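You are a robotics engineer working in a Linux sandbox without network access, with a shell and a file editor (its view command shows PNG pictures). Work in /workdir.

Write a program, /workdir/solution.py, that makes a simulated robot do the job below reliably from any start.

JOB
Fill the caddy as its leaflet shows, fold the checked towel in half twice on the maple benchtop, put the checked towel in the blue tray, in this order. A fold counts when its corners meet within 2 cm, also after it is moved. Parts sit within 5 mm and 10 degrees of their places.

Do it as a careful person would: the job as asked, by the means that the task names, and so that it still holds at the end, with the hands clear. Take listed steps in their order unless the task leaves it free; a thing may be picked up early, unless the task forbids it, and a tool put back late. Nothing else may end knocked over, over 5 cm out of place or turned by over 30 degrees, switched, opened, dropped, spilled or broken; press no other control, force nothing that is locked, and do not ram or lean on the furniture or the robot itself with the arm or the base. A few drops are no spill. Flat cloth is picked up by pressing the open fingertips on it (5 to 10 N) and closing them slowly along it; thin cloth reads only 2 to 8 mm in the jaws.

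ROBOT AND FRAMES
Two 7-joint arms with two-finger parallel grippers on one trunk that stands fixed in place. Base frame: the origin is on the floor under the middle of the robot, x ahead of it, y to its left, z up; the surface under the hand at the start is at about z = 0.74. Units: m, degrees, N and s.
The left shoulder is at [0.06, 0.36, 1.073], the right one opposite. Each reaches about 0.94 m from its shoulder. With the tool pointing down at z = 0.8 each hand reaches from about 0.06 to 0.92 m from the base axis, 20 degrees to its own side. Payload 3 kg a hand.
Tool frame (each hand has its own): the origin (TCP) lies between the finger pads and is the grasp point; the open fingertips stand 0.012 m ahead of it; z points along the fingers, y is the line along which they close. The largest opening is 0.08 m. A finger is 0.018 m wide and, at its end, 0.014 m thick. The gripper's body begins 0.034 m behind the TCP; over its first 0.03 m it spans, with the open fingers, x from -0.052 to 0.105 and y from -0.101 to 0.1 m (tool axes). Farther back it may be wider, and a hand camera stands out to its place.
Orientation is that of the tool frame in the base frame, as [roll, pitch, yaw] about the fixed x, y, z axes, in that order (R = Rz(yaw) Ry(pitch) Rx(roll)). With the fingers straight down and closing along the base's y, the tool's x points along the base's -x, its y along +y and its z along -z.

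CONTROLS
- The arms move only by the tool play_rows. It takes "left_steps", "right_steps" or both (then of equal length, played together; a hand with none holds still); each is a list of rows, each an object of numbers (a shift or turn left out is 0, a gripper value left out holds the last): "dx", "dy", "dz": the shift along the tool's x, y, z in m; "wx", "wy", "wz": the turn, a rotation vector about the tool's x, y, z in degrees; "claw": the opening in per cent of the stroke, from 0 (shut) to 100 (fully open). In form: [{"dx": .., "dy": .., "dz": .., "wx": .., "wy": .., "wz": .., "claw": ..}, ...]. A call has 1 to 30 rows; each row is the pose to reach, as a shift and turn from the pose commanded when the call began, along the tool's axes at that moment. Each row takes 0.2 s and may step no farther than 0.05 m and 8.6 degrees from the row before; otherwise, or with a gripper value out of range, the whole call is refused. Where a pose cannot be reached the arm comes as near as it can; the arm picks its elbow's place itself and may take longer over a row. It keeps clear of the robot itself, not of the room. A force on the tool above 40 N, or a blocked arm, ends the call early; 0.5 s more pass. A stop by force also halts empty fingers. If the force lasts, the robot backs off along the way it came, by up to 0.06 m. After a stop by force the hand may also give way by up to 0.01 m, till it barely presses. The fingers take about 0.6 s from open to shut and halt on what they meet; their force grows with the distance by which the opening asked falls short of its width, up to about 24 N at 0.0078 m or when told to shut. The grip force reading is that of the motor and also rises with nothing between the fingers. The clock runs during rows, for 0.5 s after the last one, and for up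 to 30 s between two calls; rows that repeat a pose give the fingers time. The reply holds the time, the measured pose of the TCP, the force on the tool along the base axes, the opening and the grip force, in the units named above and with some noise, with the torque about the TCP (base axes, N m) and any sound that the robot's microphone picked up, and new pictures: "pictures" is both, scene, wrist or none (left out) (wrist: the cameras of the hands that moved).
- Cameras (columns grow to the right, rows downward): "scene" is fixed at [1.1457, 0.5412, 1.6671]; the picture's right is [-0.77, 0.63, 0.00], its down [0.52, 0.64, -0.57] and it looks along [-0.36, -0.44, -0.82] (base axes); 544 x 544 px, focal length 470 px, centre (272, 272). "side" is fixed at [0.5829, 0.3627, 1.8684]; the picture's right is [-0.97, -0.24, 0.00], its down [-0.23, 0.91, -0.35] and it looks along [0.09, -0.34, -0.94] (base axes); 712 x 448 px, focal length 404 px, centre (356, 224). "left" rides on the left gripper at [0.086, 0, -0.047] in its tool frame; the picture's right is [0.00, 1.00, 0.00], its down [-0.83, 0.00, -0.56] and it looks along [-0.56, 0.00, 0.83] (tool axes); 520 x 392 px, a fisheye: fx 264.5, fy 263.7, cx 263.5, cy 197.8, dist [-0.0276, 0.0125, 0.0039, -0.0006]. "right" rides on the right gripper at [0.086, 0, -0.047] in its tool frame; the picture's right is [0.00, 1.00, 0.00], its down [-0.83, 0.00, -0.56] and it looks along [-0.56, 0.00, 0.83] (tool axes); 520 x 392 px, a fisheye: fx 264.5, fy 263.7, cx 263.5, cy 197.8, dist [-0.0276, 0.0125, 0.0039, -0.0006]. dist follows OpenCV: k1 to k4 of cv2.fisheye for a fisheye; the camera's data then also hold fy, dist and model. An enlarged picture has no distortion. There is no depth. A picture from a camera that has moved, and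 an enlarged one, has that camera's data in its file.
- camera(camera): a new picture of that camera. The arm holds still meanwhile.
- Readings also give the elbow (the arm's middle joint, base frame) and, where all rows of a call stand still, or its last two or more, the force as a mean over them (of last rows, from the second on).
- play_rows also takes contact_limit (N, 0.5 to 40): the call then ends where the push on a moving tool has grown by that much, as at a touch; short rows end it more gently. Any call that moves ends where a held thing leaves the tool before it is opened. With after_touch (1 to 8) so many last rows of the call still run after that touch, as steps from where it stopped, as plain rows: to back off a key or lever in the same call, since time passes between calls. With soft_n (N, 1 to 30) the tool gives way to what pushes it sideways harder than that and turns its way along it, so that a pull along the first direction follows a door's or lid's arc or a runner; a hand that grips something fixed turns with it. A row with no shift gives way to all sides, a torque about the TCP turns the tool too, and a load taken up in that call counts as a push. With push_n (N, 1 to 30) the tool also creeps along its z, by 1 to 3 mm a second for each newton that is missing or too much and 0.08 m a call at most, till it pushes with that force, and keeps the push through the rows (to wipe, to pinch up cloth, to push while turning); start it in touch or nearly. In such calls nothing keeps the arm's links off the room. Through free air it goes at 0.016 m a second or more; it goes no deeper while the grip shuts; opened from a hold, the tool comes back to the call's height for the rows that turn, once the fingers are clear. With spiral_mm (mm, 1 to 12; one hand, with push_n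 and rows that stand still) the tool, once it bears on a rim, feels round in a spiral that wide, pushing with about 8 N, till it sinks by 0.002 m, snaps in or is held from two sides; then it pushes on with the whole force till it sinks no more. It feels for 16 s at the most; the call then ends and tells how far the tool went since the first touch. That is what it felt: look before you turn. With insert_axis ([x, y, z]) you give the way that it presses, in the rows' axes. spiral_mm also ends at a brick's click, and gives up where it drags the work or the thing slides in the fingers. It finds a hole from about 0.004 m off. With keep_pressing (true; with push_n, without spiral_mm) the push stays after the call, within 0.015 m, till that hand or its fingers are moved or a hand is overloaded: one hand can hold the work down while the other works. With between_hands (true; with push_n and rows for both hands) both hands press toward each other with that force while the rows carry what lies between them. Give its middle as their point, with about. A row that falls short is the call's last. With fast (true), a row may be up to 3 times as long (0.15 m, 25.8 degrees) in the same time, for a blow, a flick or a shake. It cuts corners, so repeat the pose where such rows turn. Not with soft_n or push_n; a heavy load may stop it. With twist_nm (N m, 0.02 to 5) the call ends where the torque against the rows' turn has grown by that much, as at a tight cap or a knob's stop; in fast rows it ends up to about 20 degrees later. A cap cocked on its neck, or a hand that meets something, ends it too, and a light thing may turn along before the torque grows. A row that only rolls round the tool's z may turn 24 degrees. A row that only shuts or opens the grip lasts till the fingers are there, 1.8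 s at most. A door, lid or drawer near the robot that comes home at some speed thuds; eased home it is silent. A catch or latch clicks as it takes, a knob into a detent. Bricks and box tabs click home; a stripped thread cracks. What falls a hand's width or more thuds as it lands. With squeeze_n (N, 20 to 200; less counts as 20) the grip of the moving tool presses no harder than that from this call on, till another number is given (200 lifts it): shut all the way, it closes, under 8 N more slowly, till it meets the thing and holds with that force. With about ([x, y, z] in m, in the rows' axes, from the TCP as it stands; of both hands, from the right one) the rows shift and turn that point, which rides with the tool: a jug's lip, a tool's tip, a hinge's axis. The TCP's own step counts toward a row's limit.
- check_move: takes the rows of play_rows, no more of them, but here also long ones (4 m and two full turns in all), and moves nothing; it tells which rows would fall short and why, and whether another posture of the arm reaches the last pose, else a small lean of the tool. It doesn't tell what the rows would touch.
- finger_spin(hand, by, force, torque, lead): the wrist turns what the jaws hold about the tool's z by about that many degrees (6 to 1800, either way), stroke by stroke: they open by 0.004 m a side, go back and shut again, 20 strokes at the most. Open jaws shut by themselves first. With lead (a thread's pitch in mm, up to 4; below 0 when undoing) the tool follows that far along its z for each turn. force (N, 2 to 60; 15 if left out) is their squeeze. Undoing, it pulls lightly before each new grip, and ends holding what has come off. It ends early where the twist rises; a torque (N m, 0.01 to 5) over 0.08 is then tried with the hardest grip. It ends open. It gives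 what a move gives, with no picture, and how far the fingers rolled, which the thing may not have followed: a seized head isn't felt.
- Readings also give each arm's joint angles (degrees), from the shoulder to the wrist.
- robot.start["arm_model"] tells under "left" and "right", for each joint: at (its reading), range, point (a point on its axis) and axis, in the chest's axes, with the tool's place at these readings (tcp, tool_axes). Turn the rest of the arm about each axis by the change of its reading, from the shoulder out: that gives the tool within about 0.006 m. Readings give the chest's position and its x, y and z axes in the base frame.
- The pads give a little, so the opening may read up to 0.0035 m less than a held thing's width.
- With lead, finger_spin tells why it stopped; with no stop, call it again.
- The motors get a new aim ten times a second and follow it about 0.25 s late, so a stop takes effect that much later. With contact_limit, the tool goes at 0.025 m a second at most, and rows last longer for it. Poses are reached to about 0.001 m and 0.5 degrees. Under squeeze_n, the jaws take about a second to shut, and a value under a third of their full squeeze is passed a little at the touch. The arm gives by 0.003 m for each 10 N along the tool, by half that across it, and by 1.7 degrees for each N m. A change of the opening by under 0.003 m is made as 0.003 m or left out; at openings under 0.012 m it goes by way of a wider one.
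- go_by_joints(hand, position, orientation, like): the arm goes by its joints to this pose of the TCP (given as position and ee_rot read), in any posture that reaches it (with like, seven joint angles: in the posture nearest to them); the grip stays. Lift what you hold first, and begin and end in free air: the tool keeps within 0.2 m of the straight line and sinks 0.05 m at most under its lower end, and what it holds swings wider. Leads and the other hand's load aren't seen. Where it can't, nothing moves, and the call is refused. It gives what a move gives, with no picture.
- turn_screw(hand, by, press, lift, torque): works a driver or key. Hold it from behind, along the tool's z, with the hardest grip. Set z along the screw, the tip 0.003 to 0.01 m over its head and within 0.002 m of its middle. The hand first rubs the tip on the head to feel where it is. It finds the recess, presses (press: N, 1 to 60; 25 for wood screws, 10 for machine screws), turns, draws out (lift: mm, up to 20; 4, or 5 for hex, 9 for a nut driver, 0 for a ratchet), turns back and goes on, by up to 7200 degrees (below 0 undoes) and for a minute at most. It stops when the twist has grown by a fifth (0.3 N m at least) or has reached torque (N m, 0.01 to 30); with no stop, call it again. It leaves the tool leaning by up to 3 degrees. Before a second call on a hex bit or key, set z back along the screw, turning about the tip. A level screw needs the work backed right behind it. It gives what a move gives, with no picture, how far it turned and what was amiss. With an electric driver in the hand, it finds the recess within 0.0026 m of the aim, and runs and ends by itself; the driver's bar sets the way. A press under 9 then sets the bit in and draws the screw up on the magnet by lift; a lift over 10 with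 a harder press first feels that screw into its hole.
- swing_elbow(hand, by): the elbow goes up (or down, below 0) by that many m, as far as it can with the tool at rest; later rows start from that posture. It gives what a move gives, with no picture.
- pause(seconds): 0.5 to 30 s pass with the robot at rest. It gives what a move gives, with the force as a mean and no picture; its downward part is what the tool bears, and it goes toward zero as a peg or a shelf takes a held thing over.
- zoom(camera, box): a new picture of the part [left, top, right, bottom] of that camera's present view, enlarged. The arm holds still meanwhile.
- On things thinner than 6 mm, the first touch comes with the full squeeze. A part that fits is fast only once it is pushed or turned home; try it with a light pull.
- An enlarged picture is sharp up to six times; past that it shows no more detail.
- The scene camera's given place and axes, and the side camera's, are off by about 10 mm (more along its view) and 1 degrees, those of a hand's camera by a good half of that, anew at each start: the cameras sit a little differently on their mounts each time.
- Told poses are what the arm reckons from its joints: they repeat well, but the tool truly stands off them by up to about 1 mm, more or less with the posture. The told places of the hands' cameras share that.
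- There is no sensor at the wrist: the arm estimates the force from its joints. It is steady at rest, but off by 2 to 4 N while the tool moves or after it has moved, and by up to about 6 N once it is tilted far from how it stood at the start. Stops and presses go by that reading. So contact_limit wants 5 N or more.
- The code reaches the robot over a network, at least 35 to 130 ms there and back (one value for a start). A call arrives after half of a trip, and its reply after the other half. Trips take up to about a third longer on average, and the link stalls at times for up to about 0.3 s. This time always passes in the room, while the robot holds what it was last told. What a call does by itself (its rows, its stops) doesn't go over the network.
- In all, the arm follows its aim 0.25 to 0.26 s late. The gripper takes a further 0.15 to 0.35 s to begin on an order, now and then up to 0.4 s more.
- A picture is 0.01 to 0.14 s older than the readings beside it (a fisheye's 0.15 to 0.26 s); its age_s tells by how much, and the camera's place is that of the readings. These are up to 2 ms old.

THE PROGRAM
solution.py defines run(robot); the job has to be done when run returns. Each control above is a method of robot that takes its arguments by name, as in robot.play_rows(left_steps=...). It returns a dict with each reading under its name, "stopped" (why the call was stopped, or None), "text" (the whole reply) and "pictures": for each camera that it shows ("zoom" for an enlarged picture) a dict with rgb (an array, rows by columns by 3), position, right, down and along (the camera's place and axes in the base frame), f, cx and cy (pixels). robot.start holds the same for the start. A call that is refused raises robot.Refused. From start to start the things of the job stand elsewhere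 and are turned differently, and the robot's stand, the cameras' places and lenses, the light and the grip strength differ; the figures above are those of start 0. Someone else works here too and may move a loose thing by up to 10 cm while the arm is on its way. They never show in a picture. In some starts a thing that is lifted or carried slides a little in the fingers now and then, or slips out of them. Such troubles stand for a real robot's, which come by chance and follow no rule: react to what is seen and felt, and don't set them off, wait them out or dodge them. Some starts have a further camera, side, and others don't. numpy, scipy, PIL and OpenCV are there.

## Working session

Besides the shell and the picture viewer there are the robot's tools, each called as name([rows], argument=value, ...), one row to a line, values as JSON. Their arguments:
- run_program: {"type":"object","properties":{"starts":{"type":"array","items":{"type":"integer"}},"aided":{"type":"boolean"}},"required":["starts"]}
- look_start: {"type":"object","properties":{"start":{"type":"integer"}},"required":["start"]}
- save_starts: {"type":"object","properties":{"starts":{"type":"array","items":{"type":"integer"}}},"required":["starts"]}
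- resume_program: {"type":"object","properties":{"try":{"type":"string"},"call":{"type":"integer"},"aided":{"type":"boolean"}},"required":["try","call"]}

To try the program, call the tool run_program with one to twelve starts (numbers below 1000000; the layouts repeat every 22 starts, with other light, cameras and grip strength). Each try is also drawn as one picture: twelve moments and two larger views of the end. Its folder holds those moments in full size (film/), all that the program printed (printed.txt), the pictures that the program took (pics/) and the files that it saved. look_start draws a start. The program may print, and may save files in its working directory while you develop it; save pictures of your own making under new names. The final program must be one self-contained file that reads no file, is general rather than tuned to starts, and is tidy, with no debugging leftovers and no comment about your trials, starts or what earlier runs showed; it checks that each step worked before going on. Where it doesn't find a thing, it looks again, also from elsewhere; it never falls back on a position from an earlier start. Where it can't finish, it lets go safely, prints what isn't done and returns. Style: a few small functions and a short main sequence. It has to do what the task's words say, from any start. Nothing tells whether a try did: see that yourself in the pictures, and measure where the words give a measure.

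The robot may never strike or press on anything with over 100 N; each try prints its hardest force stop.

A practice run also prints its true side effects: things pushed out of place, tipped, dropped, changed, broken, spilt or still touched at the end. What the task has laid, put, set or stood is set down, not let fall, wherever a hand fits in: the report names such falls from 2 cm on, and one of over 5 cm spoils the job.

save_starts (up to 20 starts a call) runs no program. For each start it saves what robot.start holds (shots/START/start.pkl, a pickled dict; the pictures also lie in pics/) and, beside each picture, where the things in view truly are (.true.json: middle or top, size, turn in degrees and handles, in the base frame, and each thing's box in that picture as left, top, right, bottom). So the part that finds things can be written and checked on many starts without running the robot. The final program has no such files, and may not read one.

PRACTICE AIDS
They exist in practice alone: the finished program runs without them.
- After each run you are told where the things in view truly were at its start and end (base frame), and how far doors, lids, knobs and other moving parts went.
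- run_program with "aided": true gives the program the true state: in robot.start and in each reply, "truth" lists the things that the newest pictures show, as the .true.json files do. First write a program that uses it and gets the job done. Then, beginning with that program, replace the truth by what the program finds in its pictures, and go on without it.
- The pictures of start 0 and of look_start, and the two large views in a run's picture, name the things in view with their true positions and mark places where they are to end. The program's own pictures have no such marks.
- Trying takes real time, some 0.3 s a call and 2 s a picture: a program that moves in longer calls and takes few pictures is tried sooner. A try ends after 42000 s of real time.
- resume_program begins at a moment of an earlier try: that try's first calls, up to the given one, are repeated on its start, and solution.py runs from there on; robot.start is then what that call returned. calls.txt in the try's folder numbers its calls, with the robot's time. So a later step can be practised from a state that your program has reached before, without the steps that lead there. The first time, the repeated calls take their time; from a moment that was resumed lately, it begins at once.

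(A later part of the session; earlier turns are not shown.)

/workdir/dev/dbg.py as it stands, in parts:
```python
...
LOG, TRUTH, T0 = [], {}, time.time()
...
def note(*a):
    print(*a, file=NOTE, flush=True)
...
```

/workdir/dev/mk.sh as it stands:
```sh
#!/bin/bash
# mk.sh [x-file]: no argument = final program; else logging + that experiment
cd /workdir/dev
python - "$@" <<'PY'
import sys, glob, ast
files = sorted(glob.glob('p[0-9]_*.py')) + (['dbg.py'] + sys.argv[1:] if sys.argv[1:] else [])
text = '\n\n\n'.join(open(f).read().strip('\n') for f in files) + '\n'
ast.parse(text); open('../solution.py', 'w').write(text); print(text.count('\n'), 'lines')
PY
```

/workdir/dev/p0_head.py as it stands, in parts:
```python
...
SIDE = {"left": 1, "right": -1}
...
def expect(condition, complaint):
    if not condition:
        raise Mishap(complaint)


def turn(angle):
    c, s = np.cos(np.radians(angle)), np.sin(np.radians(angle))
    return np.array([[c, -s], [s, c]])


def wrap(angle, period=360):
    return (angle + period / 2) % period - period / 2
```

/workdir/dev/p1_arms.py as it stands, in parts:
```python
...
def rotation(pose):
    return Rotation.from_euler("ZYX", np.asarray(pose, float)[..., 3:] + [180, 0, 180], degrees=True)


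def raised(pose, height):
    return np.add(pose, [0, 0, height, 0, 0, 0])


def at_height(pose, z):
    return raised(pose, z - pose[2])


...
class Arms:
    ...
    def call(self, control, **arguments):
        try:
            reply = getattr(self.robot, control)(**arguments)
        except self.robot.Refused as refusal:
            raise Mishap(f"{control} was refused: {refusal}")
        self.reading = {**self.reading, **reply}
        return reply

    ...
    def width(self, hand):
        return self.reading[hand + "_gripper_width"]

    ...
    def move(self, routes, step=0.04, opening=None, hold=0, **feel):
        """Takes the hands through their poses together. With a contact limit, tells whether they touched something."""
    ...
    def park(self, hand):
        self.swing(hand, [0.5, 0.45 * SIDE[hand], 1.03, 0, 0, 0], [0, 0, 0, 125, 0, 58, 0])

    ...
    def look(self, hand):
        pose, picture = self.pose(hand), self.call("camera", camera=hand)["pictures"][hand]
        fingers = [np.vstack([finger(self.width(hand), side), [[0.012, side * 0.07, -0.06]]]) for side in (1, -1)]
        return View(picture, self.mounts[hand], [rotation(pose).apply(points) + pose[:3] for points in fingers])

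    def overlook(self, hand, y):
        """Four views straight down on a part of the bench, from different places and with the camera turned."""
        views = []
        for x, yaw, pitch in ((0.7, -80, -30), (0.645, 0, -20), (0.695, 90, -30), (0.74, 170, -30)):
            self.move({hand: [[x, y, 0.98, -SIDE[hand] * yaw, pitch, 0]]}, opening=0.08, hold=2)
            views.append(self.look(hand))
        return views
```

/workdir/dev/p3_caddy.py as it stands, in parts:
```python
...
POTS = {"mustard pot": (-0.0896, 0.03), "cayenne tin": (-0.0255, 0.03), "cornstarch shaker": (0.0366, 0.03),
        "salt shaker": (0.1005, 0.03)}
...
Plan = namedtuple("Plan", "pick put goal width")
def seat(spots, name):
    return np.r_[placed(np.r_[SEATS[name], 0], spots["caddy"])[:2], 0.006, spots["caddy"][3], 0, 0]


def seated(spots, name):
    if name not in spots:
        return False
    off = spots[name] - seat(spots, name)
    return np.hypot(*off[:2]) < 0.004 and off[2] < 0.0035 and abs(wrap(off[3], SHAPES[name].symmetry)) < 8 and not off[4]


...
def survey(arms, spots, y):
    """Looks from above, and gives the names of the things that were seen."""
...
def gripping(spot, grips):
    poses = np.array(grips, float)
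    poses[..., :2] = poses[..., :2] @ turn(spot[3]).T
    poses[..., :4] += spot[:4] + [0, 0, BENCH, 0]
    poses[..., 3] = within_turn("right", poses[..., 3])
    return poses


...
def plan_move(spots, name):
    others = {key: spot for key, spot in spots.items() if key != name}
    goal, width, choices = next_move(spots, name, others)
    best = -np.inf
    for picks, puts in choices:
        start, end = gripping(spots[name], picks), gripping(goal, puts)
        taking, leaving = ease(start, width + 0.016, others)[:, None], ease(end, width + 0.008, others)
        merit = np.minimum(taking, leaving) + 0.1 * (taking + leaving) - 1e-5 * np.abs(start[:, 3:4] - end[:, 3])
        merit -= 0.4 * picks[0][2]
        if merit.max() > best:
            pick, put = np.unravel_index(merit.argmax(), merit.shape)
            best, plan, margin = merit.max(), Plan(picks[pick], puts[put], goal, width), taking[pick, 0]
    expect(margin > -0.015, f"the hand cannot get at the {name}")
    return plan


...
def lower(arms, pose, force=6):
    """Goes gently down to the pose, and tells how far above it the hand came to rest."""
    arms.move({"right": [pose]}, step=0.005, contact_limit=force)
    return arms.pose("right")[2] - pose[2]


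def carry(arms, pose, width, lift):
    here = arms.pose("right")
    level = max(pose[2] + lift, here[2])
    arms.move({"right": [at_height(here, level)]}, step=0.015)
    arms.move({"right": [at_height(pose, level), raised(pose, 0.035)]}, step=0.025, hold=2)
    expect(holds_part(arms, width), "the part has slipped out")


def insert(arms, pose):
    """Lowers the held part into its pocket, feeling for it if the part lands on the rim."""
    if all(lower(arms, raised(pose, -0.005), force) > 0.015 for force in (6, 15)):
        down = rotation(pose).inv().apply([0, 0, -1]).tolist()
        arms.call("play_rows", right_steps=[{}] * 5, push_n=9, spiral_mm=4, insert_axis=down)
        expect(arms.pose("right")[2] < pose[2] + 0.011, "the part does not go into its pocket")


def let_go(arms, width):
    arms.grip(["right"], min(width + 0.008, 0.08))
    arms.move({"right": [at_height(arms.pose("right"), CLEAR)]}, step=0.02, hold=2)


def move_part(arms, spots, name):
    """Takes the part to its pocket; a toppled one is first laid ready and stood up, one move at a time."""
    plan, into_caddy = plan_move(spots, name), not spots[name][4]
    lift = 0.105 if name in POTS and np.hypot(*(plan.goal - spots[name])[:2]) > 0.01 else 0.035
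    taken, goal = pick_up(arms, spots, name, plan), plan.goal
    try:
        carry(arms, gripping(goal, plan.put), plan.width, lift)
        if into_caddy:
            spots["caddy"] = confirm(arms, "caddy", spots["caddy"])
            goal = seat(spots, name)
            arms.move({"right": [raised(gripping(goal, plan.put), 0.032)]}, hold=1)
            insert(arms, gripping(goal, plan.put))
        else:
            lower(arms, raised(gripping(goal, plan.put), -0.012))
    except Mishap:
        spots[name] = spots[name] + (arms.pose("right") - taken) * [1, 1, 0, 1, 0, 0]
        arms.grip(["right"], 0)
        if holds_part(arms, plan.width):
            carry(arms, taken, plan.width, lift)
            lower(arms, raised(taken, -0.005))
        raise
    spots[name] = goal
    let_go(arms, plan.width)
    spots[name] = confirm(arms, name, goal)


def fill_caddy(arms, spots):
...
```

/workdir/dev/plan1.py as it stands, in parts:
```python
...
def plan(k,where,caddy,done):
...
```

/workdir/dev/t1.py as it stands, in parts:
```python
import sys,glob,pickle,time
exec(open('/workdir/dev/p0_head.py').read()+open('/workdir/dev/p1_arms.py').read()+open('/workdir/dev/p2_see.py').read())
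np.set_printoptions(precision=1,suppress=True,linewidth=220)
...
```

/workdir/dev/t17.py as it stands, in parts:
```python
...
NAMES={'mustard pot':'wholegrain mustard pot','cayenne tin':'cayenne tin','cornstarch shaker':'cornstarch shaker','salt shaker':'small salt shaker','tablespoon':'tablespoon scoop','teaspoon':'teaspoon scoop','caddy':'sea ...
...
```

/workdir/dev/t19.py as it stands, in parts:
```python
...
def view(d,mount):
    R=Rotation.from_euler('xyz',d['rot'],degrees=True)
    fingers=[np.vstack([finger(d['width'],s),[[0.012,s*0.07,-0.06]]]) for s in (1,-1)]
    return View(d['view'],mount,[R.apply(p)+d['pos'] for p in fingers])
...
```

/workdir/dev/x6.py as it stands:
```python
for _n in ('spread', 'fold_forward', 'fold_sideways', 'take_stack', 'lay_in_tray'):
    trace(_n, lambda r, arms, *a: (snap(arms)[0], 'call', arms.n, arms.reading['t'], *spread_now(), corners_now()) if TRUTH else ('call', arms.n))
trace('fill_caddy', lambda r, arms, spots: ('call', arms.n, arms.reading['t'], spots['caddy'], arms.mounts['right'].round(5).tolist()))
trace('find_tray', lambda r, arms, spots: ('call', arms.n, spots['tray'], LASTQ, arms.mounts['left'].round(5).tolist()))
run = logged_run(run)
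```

```bash
cd /workdir
python - <<'EOF'
import re
p='dev/p1_arms.py'; s=open(p).read()
s=s.replace('''"""Four views straight down on a part of the bench, from different places and with the camera turned."""''','''"""Views down on a part of the bench, from different places and with the camera turned and tilted."""''')
s=s.replace("((0.7, -80, -30), (0.645, 0, -20), (0.695, 90, -30), (0.74, 170, -30))","((0.7, -80, -30), (0.72, 0, 12), (0.645, 0, -20), (0.695, 90, -30), (0.74, 170, -30))")
open(p,'w').write(s)
p='dev/p3_caddy.py'; s=open(p).read()
old=s[s.index("def insert(arms, pose):"):s.index("def let_go")]
new='''def insert(arms, pose, slack):
    """Lowers the held part into its pocket, feeling for it if the part stops more than the slack too high."""
    if all(lower(arms, raised(pose, -0.005), force) > slack + 0.005 for force in (6, 15)):
        down = rotation(pose).inv().apply([0, 0, -1]).tolist()
        arms.call("play_rows", right_steps=[{}] * 5, push_n=9, spiral_mm=4, insert_axis=down)
        expect(arms.pose("right")[2] < pose[2] + slack, "the part does not go into its pocket")


'''
s=s.replace(old,new).replace("insert(arms, gripping(goal, plan.put))","insert(arms, gripping(goal, plan.put), 0.01 if name in POTS else 0.0045)")
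open(p,'w').write(s)
EOF
cat > dev/x14.py <<'EOF'
_insert = insert
def run(robot):
    global insert
    arms, spots = Arms(robot), {}
    k = int(round(abs(robot.start['left_position'][0]) * 1e4 + abs(robot.start['right_position'][1]) * 1e4))
    for hand in SIDE: arms.park(hand)
    survey(arms, spots, -0.28)
    note('mount', arms.mounts['right'] * [1000, 1000, 1000, 57, 57, 57])
    for i, name in enumerate(['teaspoon', 'tablespoon'] * 2):
        bias = turn(90 * (k + i + i // 2)) @ [0.0048, 0]
        def insert(arms, pose, slack):
            pose = pose + np.r_[bias, 0, 0, 0, 0]
            arms.move({'right': [raised(pose, 0.03)]}, hold=1)
            try: _insert(arms, pose, slack)
            finally: note('   INSERT', name, bias * 1000, 'end', (arms.pose('right') - pose)[:3] * 1000)
        try: move_part(arms, spots, name)
        except Mishap as m:
            note('MISHAP', m); let_go(arms, arms.width('right'))
        arms.look('right'); t, c = TRUTH[NAMES[name]], TRUTH[NAMES['caddy']]
        s = seat({'caddy': np.r_[c['centre'][:2], 0, c['yaw'], 0, 0]}, name)
        note('   RESULT', name, (np.array(t['centre'][:2]) - s[:2]) * 1000, t['centre'][2], wrap(t['yaw'] - c['yaw']), t['tilt'], 'caddy', c['centre'], 'seated', seated(spots, name))
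EOF
dev/mk.sh x14.py x6.py
```

```text
1090 lines
```

run_program(starts=[1110,1105,1101,1108], aided=true)

```text
start 1110: the program ran to its end; ended at 125 s after 62 calls; force stops 1, the hardest at 40 N; side effects: none; picture: runs/081_start1110/film.png
truly, at the start (base frame, m): seasoning caddy middle [0.854, -0.351, 0.753], turned -99.0 degrees; wholegrain mustard pot middle [0.697, -0.291, 0.778], turned -103.0 degrees; cayenne tin middle [0.721, -0.172, 0.779], turned -51.0 degrees; cornstarch shaker middle [0.711, -0.374, 0.783], turned -102.0 degrees; small salt shaker middle [0.793, -0.12, 0.774], turned -110.0 degrees; tablespoon scoop middle [0.61, -0.28, 0.75], turned -79.0 degrees; teaspoon scoop middle [0.629, -0.079, 0.748], turned -57.0 degrees; checked towel middle [0.767, 0.066, 0.745], its own corners [[0.588, 0.21, 0.744], [0.809, 0.107, 0.763], [0.916, -0.11, 0.741], [0.9, 0.207, 0.741]], 65% lying open; maple benchtop top [0.93, 0.0, 0.74], turned -90.0 degrees; linen tray top [0.713, 0.406, 0.744], turned -87.0 degrees; blue tray middle [0.713, 0.406, 0.75], turned -87.0 degrees
truly, at the end (base frame, m): seasoning caddy middle [0.854, -0.351, 0.753], turned -99.0 degrees; wholegrain mustard pot middle [0.708, -0.365, 0.778], turned -102.0 degrees; cayenne tin middle [0.756, -0.212, 0.755], turned -51.0 degrees; cornstarch shaker middle [0.708, -0.455, 0.783], turned -122.0 degrees; small salt shaker middle [0.793, -0.12, 0.774], turned -110.0 degrees; tablespoon scoop middle [0.824, -0.289, 0.762], turned -103.0 degrees; teaspoon scoop middle [0.632, -0.079, 0.748], turned -61.0 degrees; checked towel middle [0.767, 0.066, 0.745], its own corners [[0.588, 0.21, 0.744], [0.809, 0.107, 0.763], [0.916, -0.11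, 0.741], [0.9, 0.207, 0.741]], 65% lying open; maple benchtop top [0.93, 0.0, 0.74], turned -90.0 degrees; linen tray top [0.713, 0.406, 0.744], turned -87.0 degrees; seasoning leaflet middle [1.152, -0.312, 0.873], turned -74.0 degrees; blue tray middle [0.713, 0.406, 0.75], turned -87.0 degrees
real 144 sim 124.8

start 1105: the program ran to its end; ended at 134 s after 64 calls; force stops 1, the hardest at 40 N; side effects: none; picture: runs/081_start1105/film.png
truly, at the start (base frame, m): seasoning caddy middle [0.848, -0.282, 0.753], turned -81.0 degrees; wholegrain mustard pot middle [0.704, -0.285, 0.778], turned -104.0 degrees; cayenne tin middle [0.664, -0.042, 0.779], turned -100.0 degrees; cornstarch shaker middle [0.664, -0.4, 0.783], turned -84.0 degrees; small salt shaker middle [0.723, -0.212, 0.774], turned -81.0 degrees; tablespoon scoop middle [0.582, -0.286, 0.75], turned -104.0 degrees; teaspoon scoop middle [0.651, -0.177, 0.748], turned -73.0 degrees; checked towel middle [0.767, 0.066, 0.745], its own corners [[0.588, 0.21, 0.744], [0.809, 0.107, 0.763], [0.916, -0.11, 0.741], [0.9, 0.207, 0.741]], 65% lying open; maple benchtop top [0.93, 0.0, 0.74], turned -90.0 degrees; linen tray top [0.749, 0.403, 0.744], turned -82.0 degrees; blue tray middle [0.749, 0.403, 0.75], turned -82.0 degrees
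truly, at the end (base frame, m): seasoning caddy middle [0.848, -0.282, 0.753], turned -81.0 degrees; wholegrain mustard pot middle [0.707, -0.335, 0.778], turned -115.0 degrees; cayenne tin middle [0.664, -0.042, 0.779], turned -100.0 degrees; cornstarch shaker middle [0.664, -0.4, 0.783], turned -84.0 degrees; small salt shaker middle [0.73, -0.288, 0.756], turned -58.0 degrees; tablespoon scoop middle [0.8, -0.225, 0.759], turned -85.0 degrees; teaspoon scoop middle [0.652, -0.176, 0.748], turned -73.0 degrees; checked towel middle [0.767, 0.066, 0.745], its own corners [[0.588, 0.21, 0.744], [0.809, 0.107, 0.763], [0.916, -0.11, 0.741], [0.9, 0.207, 0.741]], 65% lying open; maple benchtop top [0.93, 0.0, 0.74], turned -90.0 degrees; linen tray top [0.749, 0.403, 0.744], turned -82.0 degrees; seasoning leaflet middle [1.12, -0.217, 0.873], turned -83.0 degrees; blue tray middle [0.749, 0.403, 0.75], turned -82.0 degrees
real 157 sim 133.9

start 1101: the program ran to its end; ended at 123 s after 61 calls; force stops 1, the hardest at 40 N; side effects: none; picture: runs/081_start1101/film.png
truly, at the start (base frame, m): seasoning caddy middle [0.838, -0.261, 0.753], turned -85.0 degrees; wholegrain mustard pot middle [0.705, -0.28, 0.778], turned -72.0 degrees; cayenne tin middle [0.695, -0.071, 0.779], turned -66.0 degrees; cornstarch shaker middle [0.713, -0.38, 0.783], turned -80.0 degrees; small salt shaker middle [0.694, -0.204, 0.774], turned -77.0 degrees; tablespoon scoop middle [0.626, -0.34, 0.75], turned -76.0 degrees; teaspoon scoop middle [0.616, -0.163, 0.748], turned -85.0 degrees; checked towel middle [0.767, 0.066, 0.745], its own corners [[0.588, 0.21, 0.744], [0.809, 0.107, 0.763], [0.916, -0.11, 0.741], [0.9, 0.207, 0.741]], 65%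 lying open; maple benchtop top [0.93, 0.0, 0.74], turned -90.0 degrees; linen tray top [0.862, 0.413, 0.744], turned -119.0 degrees; blue tray middle [0.862, 0.413, 0.75], turned -119.0 degrees
truly, at the end (base frame, m): seasoning caddy middle [0.838, -0.261, 0.753], turned -84.0 degrees; wholegrain mustard pot middle [0.741, -0.366, 0.778], turned -133.0 degrees; cayenne tin middle [0.694, -0.071, 0.779], turned -66.0 degrees; cornstarch shaker middle [0.701, -0.398, 0.783], turned -88.0 degrees; small salt shaker middle [0.674, -0.327, 0.756], turned 71.0 degrees; tablespoon scoop middle [0.793, -0.202, 0.756], turned -83.0 degrees; teaspoon scoop middle [0.617, -0.162, 0.748], turned -85.0 degrees; checked towel middle [0.767, 0.066, 0.745], its own corners [[0.588, 0.21, 0.744], [0.809, 0.107, 0.763], [0.916, -0.11, 0.741], [0.9, 0.207, 0.741]], 65% lying open; maple benchtop top [0.93, 0.0, 0.74], turned -90.0 degrees; linen tray top [0.862, 0.413, 0.744], turned -119.0 degrees; seasoning leaflet middle [1.153, -0.279, 0.873], turned -75.0 degrees
real 145 sim 122.8

start 1108: the program ran to its end; ended at 168 s after 84 calls; force stops 0; side effects: none; picture: runs/081_start1108/film.png
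truly, at the start (base frame, m): seasoning caddy middle [0.836, -0.344, 0.753], turned -82.0 degrees; wholegrain mustard pot middle [0.785, -0.159, 0.778], turned -90.0 degrees; cayenne tin middle [0.701, -0.165, 0.779], turned -105.0 degrees; cornstarch shaker middle [0.674, -0.402, 0.783], turned -63.0 degrees; small salt shaker middle [0.699, -0.263, 0.774], turned -95.0 degrees; tablespoon scoop middle [0.581, -0.304, 0.75], turned -91.0 degrees; teaspoon scoop middle [0.572, -0.102, 0.748], turned -85.0 degrees; checked towel middle [0.767, 0.067, 0.745], its own corners [[0.588, 0.21, 0.744], [0.809, 0.107, 0.763], [0.916, -0.11, 0.741], [0.9, 0.208, 0.741]], 65% lying open; maple benchtop top [0.93, 0.0, 0.74], turned -90.0 degrees; linen tray top [0.836, 0.437, 0.744], turned -103.0 degrees; blue tray middle [0.836, 0.437, 0.75], turned -103.0 degrees
truly, at the end (base frame, m): seasoning caddy middle [0.842, -0.342, 0.753], turned -85.0 degrees; wholegrain mustard pot middle [0.785, -0.159, 0.778], turned -90.0 degrees; cayenne tin middle [0.701, -0.165, 0.779], turned -105.0 degrees; cornstarch shaker middle [0.694, -0.464, 0.764], turned 15.0 degrees; small salt shaker middle [0.676, -0.344, 0.756], turned -138.0 degrees; tablespoon scoop middle [0.8, -0.282, 0.759], turned -89.0 degrees; teaspoon scoop middle [0.809, -0.409, 0.754], turned -85.0 degrees; checked towel middle [0.767, 0.067, 0.745], its own corners [[0.588, 0.21, 0.744], [0.809, 0.107, 0.763], [0.916, -0.11, 0.741], [0.9, 0.208, 0.741]], 65% lying open; maple benchtop top [0.93, 0.0, 0.74], turned -90.0 degrees; linen tray top [0.836, 0.437, 0.744], turned -103.0 degrees; seasoning leaflet middle [1.131, -0.184, 0.873], turned -73.0 degrees; blue tray middle [0.836, 0.437, 0.75], turned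 -103.0 degrees
real 194 sim 168.3
```

```bash
cd /workdir; sed -i '1a _carry = carry\ndef carry(arms, pose, width, lift): _carry(arms, pose, width, 0.11)' dev/x14.py; dev/mk.sh x14.py x6.py; grep -hE "mount|lower|INSERT|RESULT|MISHAP" runs/081_start11{01,08}/note.txt | grep -v stopped | cut -c1-170
```

```text
1092 lines
mount [  0.013   4.992 -18.318   0.811   0.476  -0.32 ]
   lower 0.4 0.0277
   lower 37.8 0.0112
   lower 36.6 0.0112
   INSERT teaspoon [-4.8  0. ] end [-0.062 -0.039 28.5  ]
   lower 5.5 0.0112
MISHAP the part does not go into its pocket
   RESULT teaspoon [-187.784  165.637] 0.748 -1.0 0 caddy [0.838, -0.261, 0.753] seated False
   lower -0.3 0.052
   lower 9.1 0.0362
   INSERT tablespoon [-0.  -4.8] end [0.174 0.776 4.1  ]
   RESULT tablespoon [ 1.45  -0.269] 0.756 1.0 0 caddy [0.838, -0.261, 0.753] seated True
MISHAP the hand cannot get at the teaspoon
   RESULT teaspoon [-187.784  165.637] 0.748 -1.0 0 caddy [0.838, -0.261, 0.753] seated False
   lower 5.5 0.052
MISHAP something is in the way to the tablespoon
   RESULT tablespoon [ 1.45  -0.269] 0.756 1.0 0 caddy [0.838, -0.261, 0.753] seated True
mount [ 1.527  2.121 -1.998  0.63  -0.295  0.176]
   lower 0.3 0.0281
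   lower 10.8 0.0114
   lower 10.0 0.0114
   INSERT teaspoon [4.8 0. ] end [0.269 0.676 1.4  ]
   RESULT teaspoon [ 1.216 -0.363] 0.754 1.0 0 caddy [0.841, -0.343, 0.753] seated True
   lower 0.3 0.0521
   lower 10.5 0.0365
   lower 5.2 0.0357
   INSERT tablespoon [0.  4.8] end [ 0.607 -1.767  0.2  ]
   RESULT tablespoon [0.45  0.731] 0.756 -1.0 0 caddy [0.842, -0.342, 0.753] seated True
   lower 3.1 0.0281
   lower 12.5 0.011
   lower 12.2 0.0114
   INSERT teaspoon [-0.  -4.8] end [-1.567  3.494  1.3  ]
   RESULT teaspoon [ 0.216 -1.363] 0.754 0.0 0 caddy [0.841, -0.342, 0.753] seated True
   lower 3.5 0.0521
   lower 12.0 0.0357
   lower 9.1 0.0357
   INSERT tablespoon [ 4.8 -0. ] end [-0.095  0.362  4.1  ]
   RESULT tablespoon [ 3.408 -0.071] 0.759 -4.0 14 caddy [0.842, -0.342, 0.753] seated True
```

run_program(starts=[1110,1105,1101], aided=true)

```text
start 1110: the program ran to its end; ended at 123 s after 56 calls; force stops 1, the hardest at 78 N; side effects: none; picture: runs/082_start1110/film.png
truly, at the start (base frame, m): seasoning caddy middle [0.854, -0.351, 0.753], turned -99.0 degrees; wholegrain mustard pot middle [0.697, -0.291, 0.778], turned -103.0 degrees; cayenne tin middle [0.721, -0.172, 0.779], turned -51.0 degrees; cornstarch shaker middle [0.711, -0.374, 0.783], turned -102.0 degrees; small salt shaker middle [0.793, -0.12, 0.774], turned -110.0 degrees; tablespoon scoop middle [0.61, -0.28, 0.75], turned -79.0 degrees; teaspoon scoop middle [0.629, -0.079, 0.748], turned -57.0 degrees; checked towel middle [0.767, 0.066, 0.745], its own corners [[0.588, 0.21, 0.744], [0.809, 0.107, 0.763], [0.916, -0.11, 0.741], [0.9, 0.207, 0.741]], 65% lying open; maple benchtop top [0.93, 0.0, 0.74], turned -90.0 degrees; linen tray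 top [0.713, 0.406, 0.744], turned -87.0 degrees; blue tray middle [0.713, 0.406, 0.75], turned -87.0 degrees
truly, at the end (base frame, m): seasoning caddy middle [0.854, -0.351, 0.753], turned -99.0 degrees; wholegrain mustard pot middle [0.697, -0.291, 0.778], turned -103.0 degrees; cayenne tin middle [0.721, -0.172, 0.779], turned -51.0 degrees; cornstarch shaker middle [0.711, -0.374, 0.783], turned -103.0 degrees; small salt shaker middle [0.793, -0.12, 0.774], turned -110.0 degrees; tablespoon scoop middle [0.824, -0.288, 0.762], turned -104.0 degrees; teaspoon scoop middle [0.63, -0.078, 0.748], turned -57.0 degrees; checked towel middle [0.767, 0.066, 0.745], its own corners [[0.588, 0.21, 0.744], [0.809, 0.107, 0.763], [0.916, -0.11, 0.741], [0.9, 0.207, 0.741]], 65% lying open; maple benchtop top [0.93, 0.0, 0.74], turned -90.0 degrees; linen tray top [0.713, 0.406, 0.744], turned -87.0 degrees; seasoning leaflet middle [1.152, -0.312, 0.873], turned -74.0 degrees; blue tray middle [0.713, 0.406, 0.75], turned -87.0 degrees
real 121 sim 122.6

start 1105: the program ran to its end; ended at 152 s after 72 calls; force stops 0; side effects: none; picture: runs/082_start1105/film.png
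truly, at the start (base frame, m): seasoning caddy middle [0.848, -0.282, 0.753], turned -81.0 degrees; wholegrain mustard pot middle [0.704, -0.285, 0.778], turned -104.0 degrees; cayenne tin middle [0.664, -0.042, 0.779], turned -100.0 degrees; cornstarch shaker middle [0.664, -0.4, 0.783], turned -84.0 degrees; small salt shaker middle [0.723, -0.212, 0.774], turned -81.0 degrees; tablespoon scoop middle [0.582, -0.286, 0.75], turned -104.0 degrees; teaspoon scoop middle [0.651, -0.177, 0.748], turned -73.0 degrees; checked towel middle [0.767, 0.066, 0.745], its own corners [[0.588, 0.21, 0.744], [0.809, 0.107, 0.763], [0.916, -0.11, 0.741], [0.9, 0.207, 0.741]], 65% lying open; maple benchtop top [0.93, 0.0, 0.74], turned -90.0 degrees; linen tray top [0.749, 0.403, 0.744], turned -82.0 degrees; blue tray middle [0.749, 0.403, 0.75], turned -82.0 degrees
truly, at the end (base frame, m): seasoning caddy middle [0.844, -0.279, 0.753], turned -81.0 degrees; wholegrain mustard pot middle [0.702, -0.288, 0.778], turned -106.0 degrees; cayenne tin middle [0.664, -0.042, 0.779], turned -100.0 degrees; cornstarch shaker middle [0.664, -0.4, 0.783], turned -84.0 degrees; small salt shaker middle [0.723, -0.212, 0.774], turned -81.0 degrees; tablespoon scoop middle [0.798, -0.222, 0.76], turned -82.0 degrees; teaspoon scoop middle [0.813, -0.348, 0.754], turned -81.0 degrees; checked towel middle [0.767, 0.066, 0.745], its own corners [[0.588, 0.21, 0.744], [0.809, 0.107, 0.763], [0.916, -0.11, 0.741], [0.9, 0.207, 0.741]], 65% lying open; maple benchtop top [0.93, 0.0, 0.74], turned -90.0 degrees; linen tray top [0.749, 0.403, 0.744], turned -82.0 degrees; seasoning leaflet middle [1.12, -0.217, 0.873], turned -83.0 degrees; blue tray middle [0.749, 0.403, 0.75], turned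 -82.0 degrees
real 155 sim 151.7

start 1101: the program ran to its end; ended at 97 s after 43 calls; force stops 1, the hardest at 58 N; side effects: none; picture: runs/082_start1101/film.png
truly, at the start (base frame, m): seasoning caddy middle [0.838, -0.261, 0.753], turned -85.0 degrees; wholegrain mustard pot middle [0.705, -0.28, 0.778], turned -72.0 degrees; cayenne tin middle [0.695, -0.071, 0.779], turned -66.0 degrees; cornstarch shaker middle [0.713, -0.38, 0.783], turned -80.0 degrees; small salt shaker middle [0.694, -0.204, 0.774], turned -77.0 degrees; tablespoon scoop middle [0.626, -0.34, 0.75], turned -76.0 degrees; teaspoon scoop middle [0.616, -0.163, 0.748], turned -85.0 degrees; checked towel middle [0.767, 0.066, 0.745], its own corners [[0.588, 0.21, 0.744], [0.809, 0.107, 0.763], [0.916, -0.11, 0.741], [0.9, 0.207, 0.741]], 65% lying open; maple benchtop top [0.93, 0.0, 0.74], turned -90.0 degrees; linen tray top [0.862, 0.413, 0.744], turned -119.0 degrees; blue tray middle [0.862, 0.413, 0.75], turned -119.0 degrees
truly, at the end (base frame, m): seasoning caddy middle [0.838, -0.261, 0.753], turned -85.0 degrees; wholegrain mustard pot middle [0.705, -0.28, 0.778], turned -72.0 degrees; cayenne tin middle [0.695, -0.071, 0.779], turned -66.0 degrees; cornstarch shaker middle [0.713, -0.38, 0.783], turned -80.0 degrees; small salt shaker middle [0.694, -0.204, 0.774], turned -77.0 degrees; tablespoon scoop middle [0.581, -0.383, 0.75], turned -62.0 degrees; teaspoon scoop middle [0.619, -0.161, 0.748], turned -85.0 degrees; checked towel middle [0.767, 0.066, 0.745], its own corners [[0.588, 0.21, 0.744], [0.809, 0.107, 0.763], [0.916, -0.11, 0.741], [0.9, 0.207, 0.741]], 65% lying open; maple benchtop top [0.93, 0.0, 0.74], turned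 -90.0 degrees; linen tray top [0.862, 0.413, 0.744], turned -119.0 degrees
real 103 sim 96.7
```

```bash
cd /workdir; for s in 1110 1105 1101; do echo == $s; grep -hE "mount|plan_move|lower|INSERT|RESULT|MISHAP|stopped|!!" runs/082_start$s/note.txt | grep -v "changed by as much" | cut -c1-210; done
```

```text
== 1110
mount [ 0.711  5.491 -3.276 -0.074  0.584 -0.281]
   plan_move teaspoon [  0.64   -0.095   0.76  -57.259   0.    -10.   ] [  0.803  -0.424   0.766 -98.533   0.    -10.   ]
   lower 0.4 0.0282
21 66.3 ['carry', 'carry'] stopped in row 20 (right hand): the force on the tool passed its limit at 78 N (the readings are from after th 
   lower 5.5 0.0112
MISHAP stopped in row 20 (right hand): the force on the tool passed its limit at 78 N (the readings are from after the stop); the commanded pose is now the measured one
   RESULT teaspoon [-174.668  328.769] 0.748 42.0 0 caddy [0.854, -0.351, 0.753] seated False
   plan_move tablespoon [  0.604  -0.252   0.765 -45.438  14.     -8.   ] [  0.827  -0.253   0.771 -64.533  14.     -8.   ]
   lower 0.1 0.0524
   lower 9.5 0.0363
   INSERT tablespoon [ 0.  -4.8] end [0.054 0.579 4.5  ]
   !! confirm the tablespoon is not where it should be
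MISHAP the tablespoon is not where it should be
   RESULT tablespoon [-0.473 -6.272] 0.762 -5.0 0 caddy [0.854, -0.351, 0.753] seated True
   plan_move teaspoon [ 0.792 -0.427  0.76  81.467  0.    10.   ] [ 0.803 -0.424  0.766 81.379  0.    10.   ]
   !! confirm the teaspoon is not where it should be
MISHAP the teaspoon is not where it should be
   RESULT teaspoon [-174.668  328.769] 0.748 42.0 0 caddy [0.854, -0.351, 0.753] seated False
   plan_move tablespoon [  0.827  -0.253   0.771 -64.621  14.     -8.   ] [  0.827  -0.253   0.771 -64.621  14.     -8.   ]
   !! confirm the tablespoon is not where it should be
MISHAP the tablespoon is not where it should be
   RESULT tablespoon [-0.473 -6.272] 0.762 -5.0 0 caddy [0.854, -0.351, 0.753] seated True
== 1105
mount [-1.753 -1.28  -9.655  0.097  0.335  0.257]
   plan_move teaspoon [  0.657  -0.194   0.76  -73.195   0.    -10.   ] [  0.821  -0.369   0.766 -80.813   0.    -10.   ]
   lower 0.0 0.0285
   lower 10.8 0.0112
   lower 10.7 0.0112
   INSERT teaspoon [-0.  -4.8] end [-0.803  8.449  1.4  ]
   RESULT teaspoon [ 1.683 -1.716] 0.754 1.0 0 caddy [0.845, -0.279, 0.753] seated True
   plan_move tablespoon [  0.588  -0.257   0.765 -70.398  14.     -8.   ] [  0.792  -0.199   0.771 -46.635  14.     -8.   ]
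   lower -0.4 0.0522
   lower 14.3 0.0365
   lower 9.4 0.0365
   INSERT tablespoon [ 4.8 -0. ] end [-0.035  1.024  4.4  ]
   RESULT tablespoon [3.488 0.243] 0.76 -1.0 13 caddy [0.845, -0.279, 0.753] seated True
   plan_move teaspoon [  0.82   -0.366   0.766 -80.044   0.    -10.   ] [  0.819  -0.366   0.766 -80.944   0.    -10.   ]
   lower 3.3 0.0282
   lower 7.8 0.0112
   INSERT teaspoon [-4.8  0. ] end [ 0.456 -0.668  2.8  ]
   RESULT teaspoon [-1.317 -0.716] 0.754 0.0 0 caddy [0.844, -0.279, 0.753] seated False
   plan_move tablespoon [  0.793  -0.196   0.771 -47.259  14.     -8.   ] [  0.79   -0.196   0.771 -46.654  14.     -8.   ]
   lower 13.3 0.0522
MISHAP something is in the way to the tablespoon
   RESULT tablespoon [3.488 0.243] 0.76 -1.0 12 caddy [0.844, -0.279, 0.753] seated True
== 1101
mount [  0.055   4.722 -18.433   0.768   0.45   -0.256]
   plan_move teaspoon [  0.618  -0.181   0.76  -84.688   0.    -10.   ] [  0.805  -0.344   0.766 -84.676   0.    -10.   ]
   lower 0.4 0.0277
21 66.5 ['carry', 'carry'] stopped in row 15 (right hand): the force on the tool passed its limit at 58 N (the readings are from after th 
   lower 6.4 0.011
MISHAP stopped in row 15 (right hand): the force on the tool passed its limit at 58 N (the readings are from after the stop); the commanded pose is now the measured one
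   RESULT teaspoon [-184.626  166.047] 0.748 0.0 0 caddy [0.838, -0.261, 0.753] seated True
   plan_move tablespoon [  0.616  -0.312   0.765 -41.671  14.     -8.   ] [  0.787  -0.172   0.771 -50.676  14.     -8.   ]
   !! confirm the tablespoon is not where it should be
MISHAP the tablespoon is not where it should be
   RESULT tablespoon [-211.592 -182.071] 0.75 23.0 0 caddy [0.838, -0.261, 0.753] seated False
   !! plan_move the hand cannot get at the teaspoon
MISHAP the hand cannot get at the teaspoon
   RESULT teaspoon [-184.626  166.047] 0.748 0.0 0 caddy [0.838, -0.261, 0.753] seated True
   plan_move tablespoon [  0.616  -0.312   0.765 -42.177  14.     -8.   ] [  0.787  -0.172   0.771 -50.676  14.     -8.   ]
   !! confirm the tablespoon is not where it should be
MISHAP the tablespoon is not where it should be
   RESULT tablespoon [-211.592 -182.071] 0.75 23.0 0 caddy [0.838, -0.261, 0.753] seated False
```

```bash
cd /workdir
python - <<'EOF'
p='dev/p3_caddy.py'; s=open(p).read()
s=s.replace("0.01 if name in POTS else 0.0045","0.01 if name in POTS else 0.004")
s=s.replace('''    arms.move({"right": [at_height(pose, level), raised(pose, 0.035)]}, step=0.025, hold=2)
''','''    arms.move({"right": [at_height(pose, level)]}, step=0.025)
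    arms.move({"right": [raised(pose, 0.035)]}, step=0.012, hold=2)
''')
s=s.replace("Plan(picks[pick], puts[put], goal, width), taking[pick, 0]","Plan(picks[pick], puts[put], goal, width), min(taking[pick, 0], leaving[put])")
open(p,'w').write(s)
EOF
cat > dev/x14.py <<'EOF'
_insert, _move_part, TRIED = insert, move_part, []
def move_part(arms, spots, name):
    global insert
    k = int(round(abs(arms.robot.start['left_position'][0]) * 1e4 + abs(arms.robot.start['right_position'][1]) * 1e4))
    bias = turn(45 * (k + len(TRIED) * 3)) @ [0.0042, 0] * (name not in POTS and name not in TRIED)
    def insert(arms, pose, slack):
        TRIED.append(name)
        pose = pose + np.r_[bias, 0, 0, 0, 0]
        arms.move({'right': [raised(pose, 0.03)]}, hold=1)
        try: _insert(arms, pose, slack)
        finally: note('   INSERT', name, bias * 1000, 'end', (arms.pose('right') - pose)[:3] * 1000)
    try: _move_part(arms, spots, name)
    finally:
        t, c = TRUTH[NAMES[name]], TRUTH[NAMES['caddy']]
        s = seat({'caddy': np.r_[c['centre'][:2], 0, c['yaw'], 0, 0]}, name)
        note('   RESULT', name, (np.array(t['centre'][:2]) - s[:2]) * 1000, t['centre'][2], wrap(t['yaw'] - c['yaw']), t['tilt'], 'caddy', c['centre'], 'seated', seated(spots, name))
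def run(robot):
    arms, spots = Arms(robot), {}
    for hand in SIDE: arms.park(hand)
    try: fill_caddy(arms, spots)
    except Mishap as m: print('FAILED', m)
EOF
dev/mk.sh x14.py x6.py
```

```text
1091 lines
```

run_program(starts=[1110,1105,1101,1108,1100,1103], aided=true)

```text
start 1110: the program ran to its end; ended at 279 s after 142 calls; force stops 0; side effects: none; picture: runs/083_start1110/film.png
truly, at the start (base frame, m): seasoning caddy middle [0.854, -0.351, 0.753], turned -99.0 degrees; wholegrain mustard pot middle [0.697, -0.291, 0.778], turned -103.0 degrees; cayenne tin middle [0.721, -0.172, 0.779], turned -51.0 degrees; cornstarch shaker middle [0.711, -0.374, 0.783], turned -102.0 degrees; small salt shaker middle [0.793, -0.12, 0.774], turned -110.0 degrees; tablespoon scoop middle [0.61, -0.28, 0.75], turned -79.0 degrees; teaspoon scoop middle [0.629, -0.079, 0.748], turned -57.0 degrees; checked towel middle [0.767, 0.066, 0.745], its own corners [[0.588, 0.21, 0.744], [0.809, 0.107, 0.763], [0.916, -0.11, 0.741], [0.9, 0.207, 0.741]], 65% lying open; maple benchtop top [0.93, 0.0, 0.74], turned -90.0 degrees; linen tray top [0.713, 0.406, 0.744], turned -87.0 degrees; blue tray middle [0.713, 0.406, 0.75], turned -87.0 degrees
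truly, at the end (base frame, m): seasoning caddy middle [0.854, -0.351, 0.753], turned -99.0 degrees; wholegrain mustard pot middle [0.897, -0.267, 0.784], turned -71.0 degrees; cayenne tin middle [0.888, -0.33, 0.785], turned 82.0 degrees; cornstarch shaker middle [0.879, -0.391, 0.789], turned -101.0 degrees; small salt shaker middle [0.868, -0.454, 0.78], turned -111.0 degrees; tablespoon scoop middle [0.825, -0.281, 0.756], turned -100.0 degrees; teaspoon scoop middle [0.803, -0.407, 0.754], turned -98.0 degrees; checked towel middle [0.767, 0.066, 0.745], its own corners [[0.588, 0.21, 0.744], [0.809, 0.107, 0.763], [0.916, -0.11, 0.741], [0.9, 0.207, 0.741]], 65% lying open; maple benchtop top [0.93, 0.0, 0.74], turned -90.0 degrees; linen tray top [0.713, 0.406, 0.744], turned -87.0 degrees; blue tray middle [0.713, 0.406, 0.75], turned -87.0 degrees
Looking again: something has slipped out of the jaws.
real 283 sim 279.1

start 1105: the program ran to its end; ended at 290 s after 142 calls; force stops 0; side effects: none; picture: runs/083_start1105/film.png
truly, at the start (base frame, m): seasoning caddy middle [0.848, -0.282, 0.753], turned -81.0 degrees; wholegrain mustard pot middle [0.704, -0.285, 0.778], turned -104.0 degrees; cayenne tin middle [0.664, -0.042, 0.779], turned -100.0 degrees; cornstarch shaker middle [0.664, -0.4, 0.783], turned -84.0 degrees; small salt shaker middle [0.723, -0.212, 0.774], turned -81.0 degrees; tablespoon scoop middle [0.582, -0.286, 0.75], turned -104.0 degrees; teaspoon scoop middle [0.651, -0.177, 0.748], turned -73.0 degrees; checked towel middle [0.767, 0.066, 0.745], its own corners [[0.588, 0.21, 0.744], [0.809, 0.107, 0.763], [0.916, -0.11, 0.741], [0.9, 0.207, 0.741]], 65% lying open; maple benchtop top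 [0.93, 0.0, 0.74], turned -90.0 degrees; linen tray top [0.749, 0.403, 0.744], turned -82.0 degrees; blue tray middle [0.749, 0.403, 0.75], turned -82.0 degrees
truly, at the end (base frame, m): seasoning caddy middle [0.848, -0.273, 0.753], turned -81.0 degrees; wholegrain mustard pot middle [0.864, -0.18, 0.784], turned -105.0 degrees; cayenne tin middle [0.873, -0.243, 0.785], turned 99.0 degrees; cornstarch shaker middle [0.884, -0.305, 0.789], turned -86.0 degrees; small salt shaker middle [0.893, -0.366, 0.78], turned -81.0 degrees; tablespoon scoop middle [0.797, -0.217, 0.759], turned -86.0 degrees; teaspoon scoop middle [0.817, -0.34, 0.754], turned -81.0 degrees; checked towel middle [0.767, 0.066, 0.745], its own corners [[0.588, 0.21, 0.744], [0.809, 0.107, 0.763], [0.916, -0.11, 0.741], [0.9, 0.207, 0.741]], 65% lying open; maple benchtop top [0.93, 0.0, 0.74], turned -90.0 degrees; linen tray top [0.749, 0.403, 0.744], turned -82.0 degrees; blue tray middle [0.749, 0.403, 0.75], turned -82.0 degrees
Looking again: the teaspoon is not where it should be.
Looking again: the teaspoon is not where it should be.
real 307 sim 290.4

start 1101: the program ran to its end; ended at 335 s after 163 calls; force stops 0; side effects: none; picture: runs/083_start1101/film.png
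truly, at the start (base frame, m): seasoning caddy middle [0.838, -0.261, 0.753], turned -85.0 degrees; wholegrain mustard pot middle [0.705, -0.28, 0.778], turned -72.0 degrees; cayenne tin middle [0.695, -0.071, 0.779], turned -66.0 degrees; cornstarch shaker middle [0.713, -0.38, 0.783], turned -80.0 degrees; small salt shaker middle [0.694, -0.204, 0.774], turned -77.0 degrees; tablespoon scoop middle [0.626, -0.34, 0.75], turned -76.0 degrees; teaspoon scoop middle [0.616, -0.163, 0.748], turned -85.0 degrees; checked towel middle [0.767, 0.066, 0.745], its own corners [[0.588, 0.21, 0.744], [0.809, 0.107, 0.763], [0.916, -0.11, 0.741], [0.9, 0.207, 0.741]], 65% lying open; maple benchtop top [0.93, 0.0, 0.74], turned -90.0 degrees; linen tray top [0.862, 0.413, 0.744], turned -119.0 degrees; blue tray middle [0.862, 0.413, 0.75], turned -119.0 degrees
truly, at the end (base frame, m): seasoning caddy middle [0.838, -0.26, 0.753], turned -85.0 degrees; wholegrain mustard pot middle [0.86, -0.168, 0.784], turned -67.0 degrees; cayenne tin middle [0.865, -0.233, 0.785], turned 96.0 degrees; cornstarch shaker middle [0.872, -0.294, 0.789], turned -82.0 degrees; small salt shaker middle [0.877, -0.357, 0.78], turned -82.0 degrees; tablespoon scoop middle [0.793, -0.2, 0.756], turned -84.0 degrees; teaspoon scoop middle [0.805, -0.325, 0.754], turned -84.0 degrees; checked towel middle [0.767, 0.066, 0.745], its own corners [[0.588, 0.21, 0.744], [0.809, 0.107, 0.763], [0.916, -0.11, 0.741], [0.9, 0.207, 0.741]], 65% lying open; maple benchtop top [0.93, 0.0, 0.74], turned -90.0 degrees; linen tray top [0.862, 0.413, 0.744], turned -119.0 degrees
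Looking again: the cornstarch shaker is not where it should be.
Looking again: something has slipped out of the jaws.
real 313 sim 334.5

start 1108: the program ran to its end; ended at 257 s after 124 calls; force stops 0; side effects: none; picture: runs/083_start1108/film.png
truly, at the start (base frame, m): seasoning caddy middle [0.836, -0.344, 0.753], turned -82.0 degrees; wholegrain mustard pot middle [0.785, -0.159, 0.778], turned -90.0 degrees; cayenne tin middle [0.701, -0.165, 0.779], turned -105.0 degrees; cornstarch shaker middle [0.674, -0.402, 0.783], turned -63.0 degrees; small salt shaker middle [0.699, -0.263, 0.774], turned -95.0 degrees; tablespoon scoop middle [0.581, -0.304, 0.75], turned -91.0 degrees; teaspoon scoop middle [0.572, -0.102, 0.748], turned -85.0 degrees; checked towel middle [0.767, 0.067, 0.745], its own corners [[0.588, 0.21, 0.744], [0.809, 0.107, 0.763], [0.916, -0.11, 0.741], [0.9, 0.208, 0.741]], 65% lying open; maple benchtop top [0.93, 0.0, 0.74], turned -90.0 degrees; linen tray top [0.836, 0.437, 0.744], turned -103.0 degrees; blue tray middle [0.836, 0.437, 0.75], turned -103.0 degrees
truly, at the end (base frame, m): seasoning caddy middle [0.836, -0.335, 0.753], turned -80.0 degrees; wholegrain mustard pot middle [0.85, -0.242, 0.784], turned -90.0 degrees; cayenne tin middle [0.861, -0.306, 0.785], turned 100.0 degrees; cornstarch shaker middle [0.872, -0.367, 0.789], turned -62.0 degrees; small salt shaker middle [0.882, -0.429, 0.78], turned -96.0 degrees; tablespoon scoop middle [0.785, -0.28, 0.756], turned -79.0 degrees; teaspoon scoop middle [0.807, -0.403, 0.754], turned -82.0 degrees; checked towel middle [0.767, 0.067, 0.745], its own corners [[0.588, 0.21, 0.744], [0.809, 0.107, 0.763], [0.916, -0.11,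 0.741], [0.9, 0.208, 0.741]], 65% lying open; maple benchtop top [0.93, 0.0, 0.74], turned -90.0 degrees; linen tray top [0.836, 0.437, 0.744], turned -103.0 degrees; blue tray middle [0.836, 0.437, 0.75], turned -103.0 degrees
real 272 sim 256.7

start 1100: the program ran to its end; ended at 283 s after 144 calls; force stops 0; side effects: none; picture: runs/083_start1100/film.png
truly, at the start (base frame, m): seasoning caddy middle [0.854, -0.351, 0.753], turned -96.0 degrees; wholegrain mustard pot middle [0.711, -0.284, 0.778], turned -96.0 degrees; cayenne tin middle [0.701, -0.11, 0.779], turned -48.0 degrees; cornstarch shaker middle [0.715, -0.362, 0.783], turned -67.0 degrees; small salt shaker middle [0.79, -0.112, 0.774], turned -52.0 degrees; tablespoon scoop middle [0.592, -0.322, 0.75], turned -74.0 degrees; teaspoon scoop middle [0.576, -0.168, 0.748], turned -74.0 degrees; checked towel middle [0.767, 0.066, 0.745], its own corners [[0.588, 0.21, 0.744], [0.809, 0.107, 0.763], [0.916, -0.11, 0.741], [0.9, 0.207, 0.741]], 65% lying open; maple benchtop top [0.93, 0.0, 0.74], turned -90.0 degrees; linen tray top [0.786, 0.396, 0.744], turned -85.0 degrees; blue tray middle [0.786, 0.396, 0.75], turned -85.0 degrees
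truly, at the end (base frame, m): seasoning caddy middle [0.855, -0.351, 0.753], turned -96.0 degrees; wholegrain mustard pot middle [0.894, -0.265, 0.784], turned -81.0 degrees; cayenne tin middle [0.886, -0.329, 0.785], turned 84.0 degrees; cornstarch shaker middle [0.881, -0.389, 0.789], turned -63.0 degrees; small salt shaker middle [0.875, -0.452, 0.78], turned -48.0 degrees; tablespoon scoop middle [0.821, -0.282, 0.756], turned -97.0 degrees; teaspoon scoop middle [0.809, -0.41, 0.754], turned -96.0 degrees; checked towel middle [0.767, 0.066, 0.745], its own corners [[0.588, 0.21, 0.744], [0.809, 0.107, 0.763], [0.916, -0.11, 0.741], [0.9, 0.207, 0.741]], 65% lying open; maple benchtop top [0.93, 0.0, 0.74], turned -90.0 degrees; linen tray top [0.786, 0.396, 0.744], turned -85.0 degrees; blue tray middle [0.786, 0.396, 0.75], turned -85.0 degrees
Looking again: something has slipped out of the jaws.
real 276 sim 282.6

start 1103: the program ran to its end; ended at 285 s after 140 calls; force stops 0; side effects: none; picture: runs/083_start1103/film.png
truly, at the start (base frame, m): seasoning caddy middle [0.837, -0.319, 0.753], turned -80.0 degrees; wholegrain mustard pot middle [0.697, -0.28, 0.778], turned -114.0 degrees; cayenne tin middle [0.709, -0.11, 0.779], turned -46.0 degrees; cornstarch shaker middle [0.671, -0.402, 0.783], turned -80.0 degrees; small salt shaker middle [0.681, -0.2, 0.774], turned -84.0 degrees; tablespoon scoop middle [0.606, -0.319, 0.75], turned -92.0 degrees; teaspoon scoop middle [0.603, -0.184, 0.748], turned -118.0 degrees; checked towel middle [0.767, 0.067, 0.745], its own corners [[0.588, 0.21, 0.744], [0.809, 0.107, 0.763], [0.916, -0.11, 0.741], [0.9, 0.208, 0.741]], 65% lying open; maple benchtop top [0.93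, 0.0, 0.74], turned -90.0 degrees; linen tray top [0.817, 0.377, 0.744], turned -87.0 degrees
truly, at the end (base frame, m): seasoning caddy middle [0.838, -0.319, 0.753], turned -80.0 degrees; wholegrain mustard pot middle [0.852, -0.225, 0.784], turned -123.0 degrees; cayenne tin middle [0.861, -0.288, 0.785], turned 101.0 degrees; cornstarch shaker middle [0.875, -0.35, 0.789], turned -79.0 degrees; small salt shaker middle [0.884, -0.412, 0.78], turned -83.0 degrees; tablespoon scoop middle [0.786, -0.262, 0.756], turned -81.0 degrees; teaspoon scoop middle [0.81, -0.389, 0.754], turned -79.0 degrees; checked towel middle [0.767, 0.067, 0.745], its own corners [[0.588, 0.21, 0.744], [0.809, 0.107, 0.763], [0.916, -0.11, 0.741], [0.9, 0.208, 0.741]], 65% lying open; maple benchtop top [0.93, 0.0, 0.74], turned -90.0 degrees; linen tray top [0.817, 0.377, 0.744], turned -87.0 degrees; blue tray middle [0.817, 0.377, 0.75], turned -87.0 degrees
Looking again: the tablespoon is not where it should be.
real 281 sim 284.9
```

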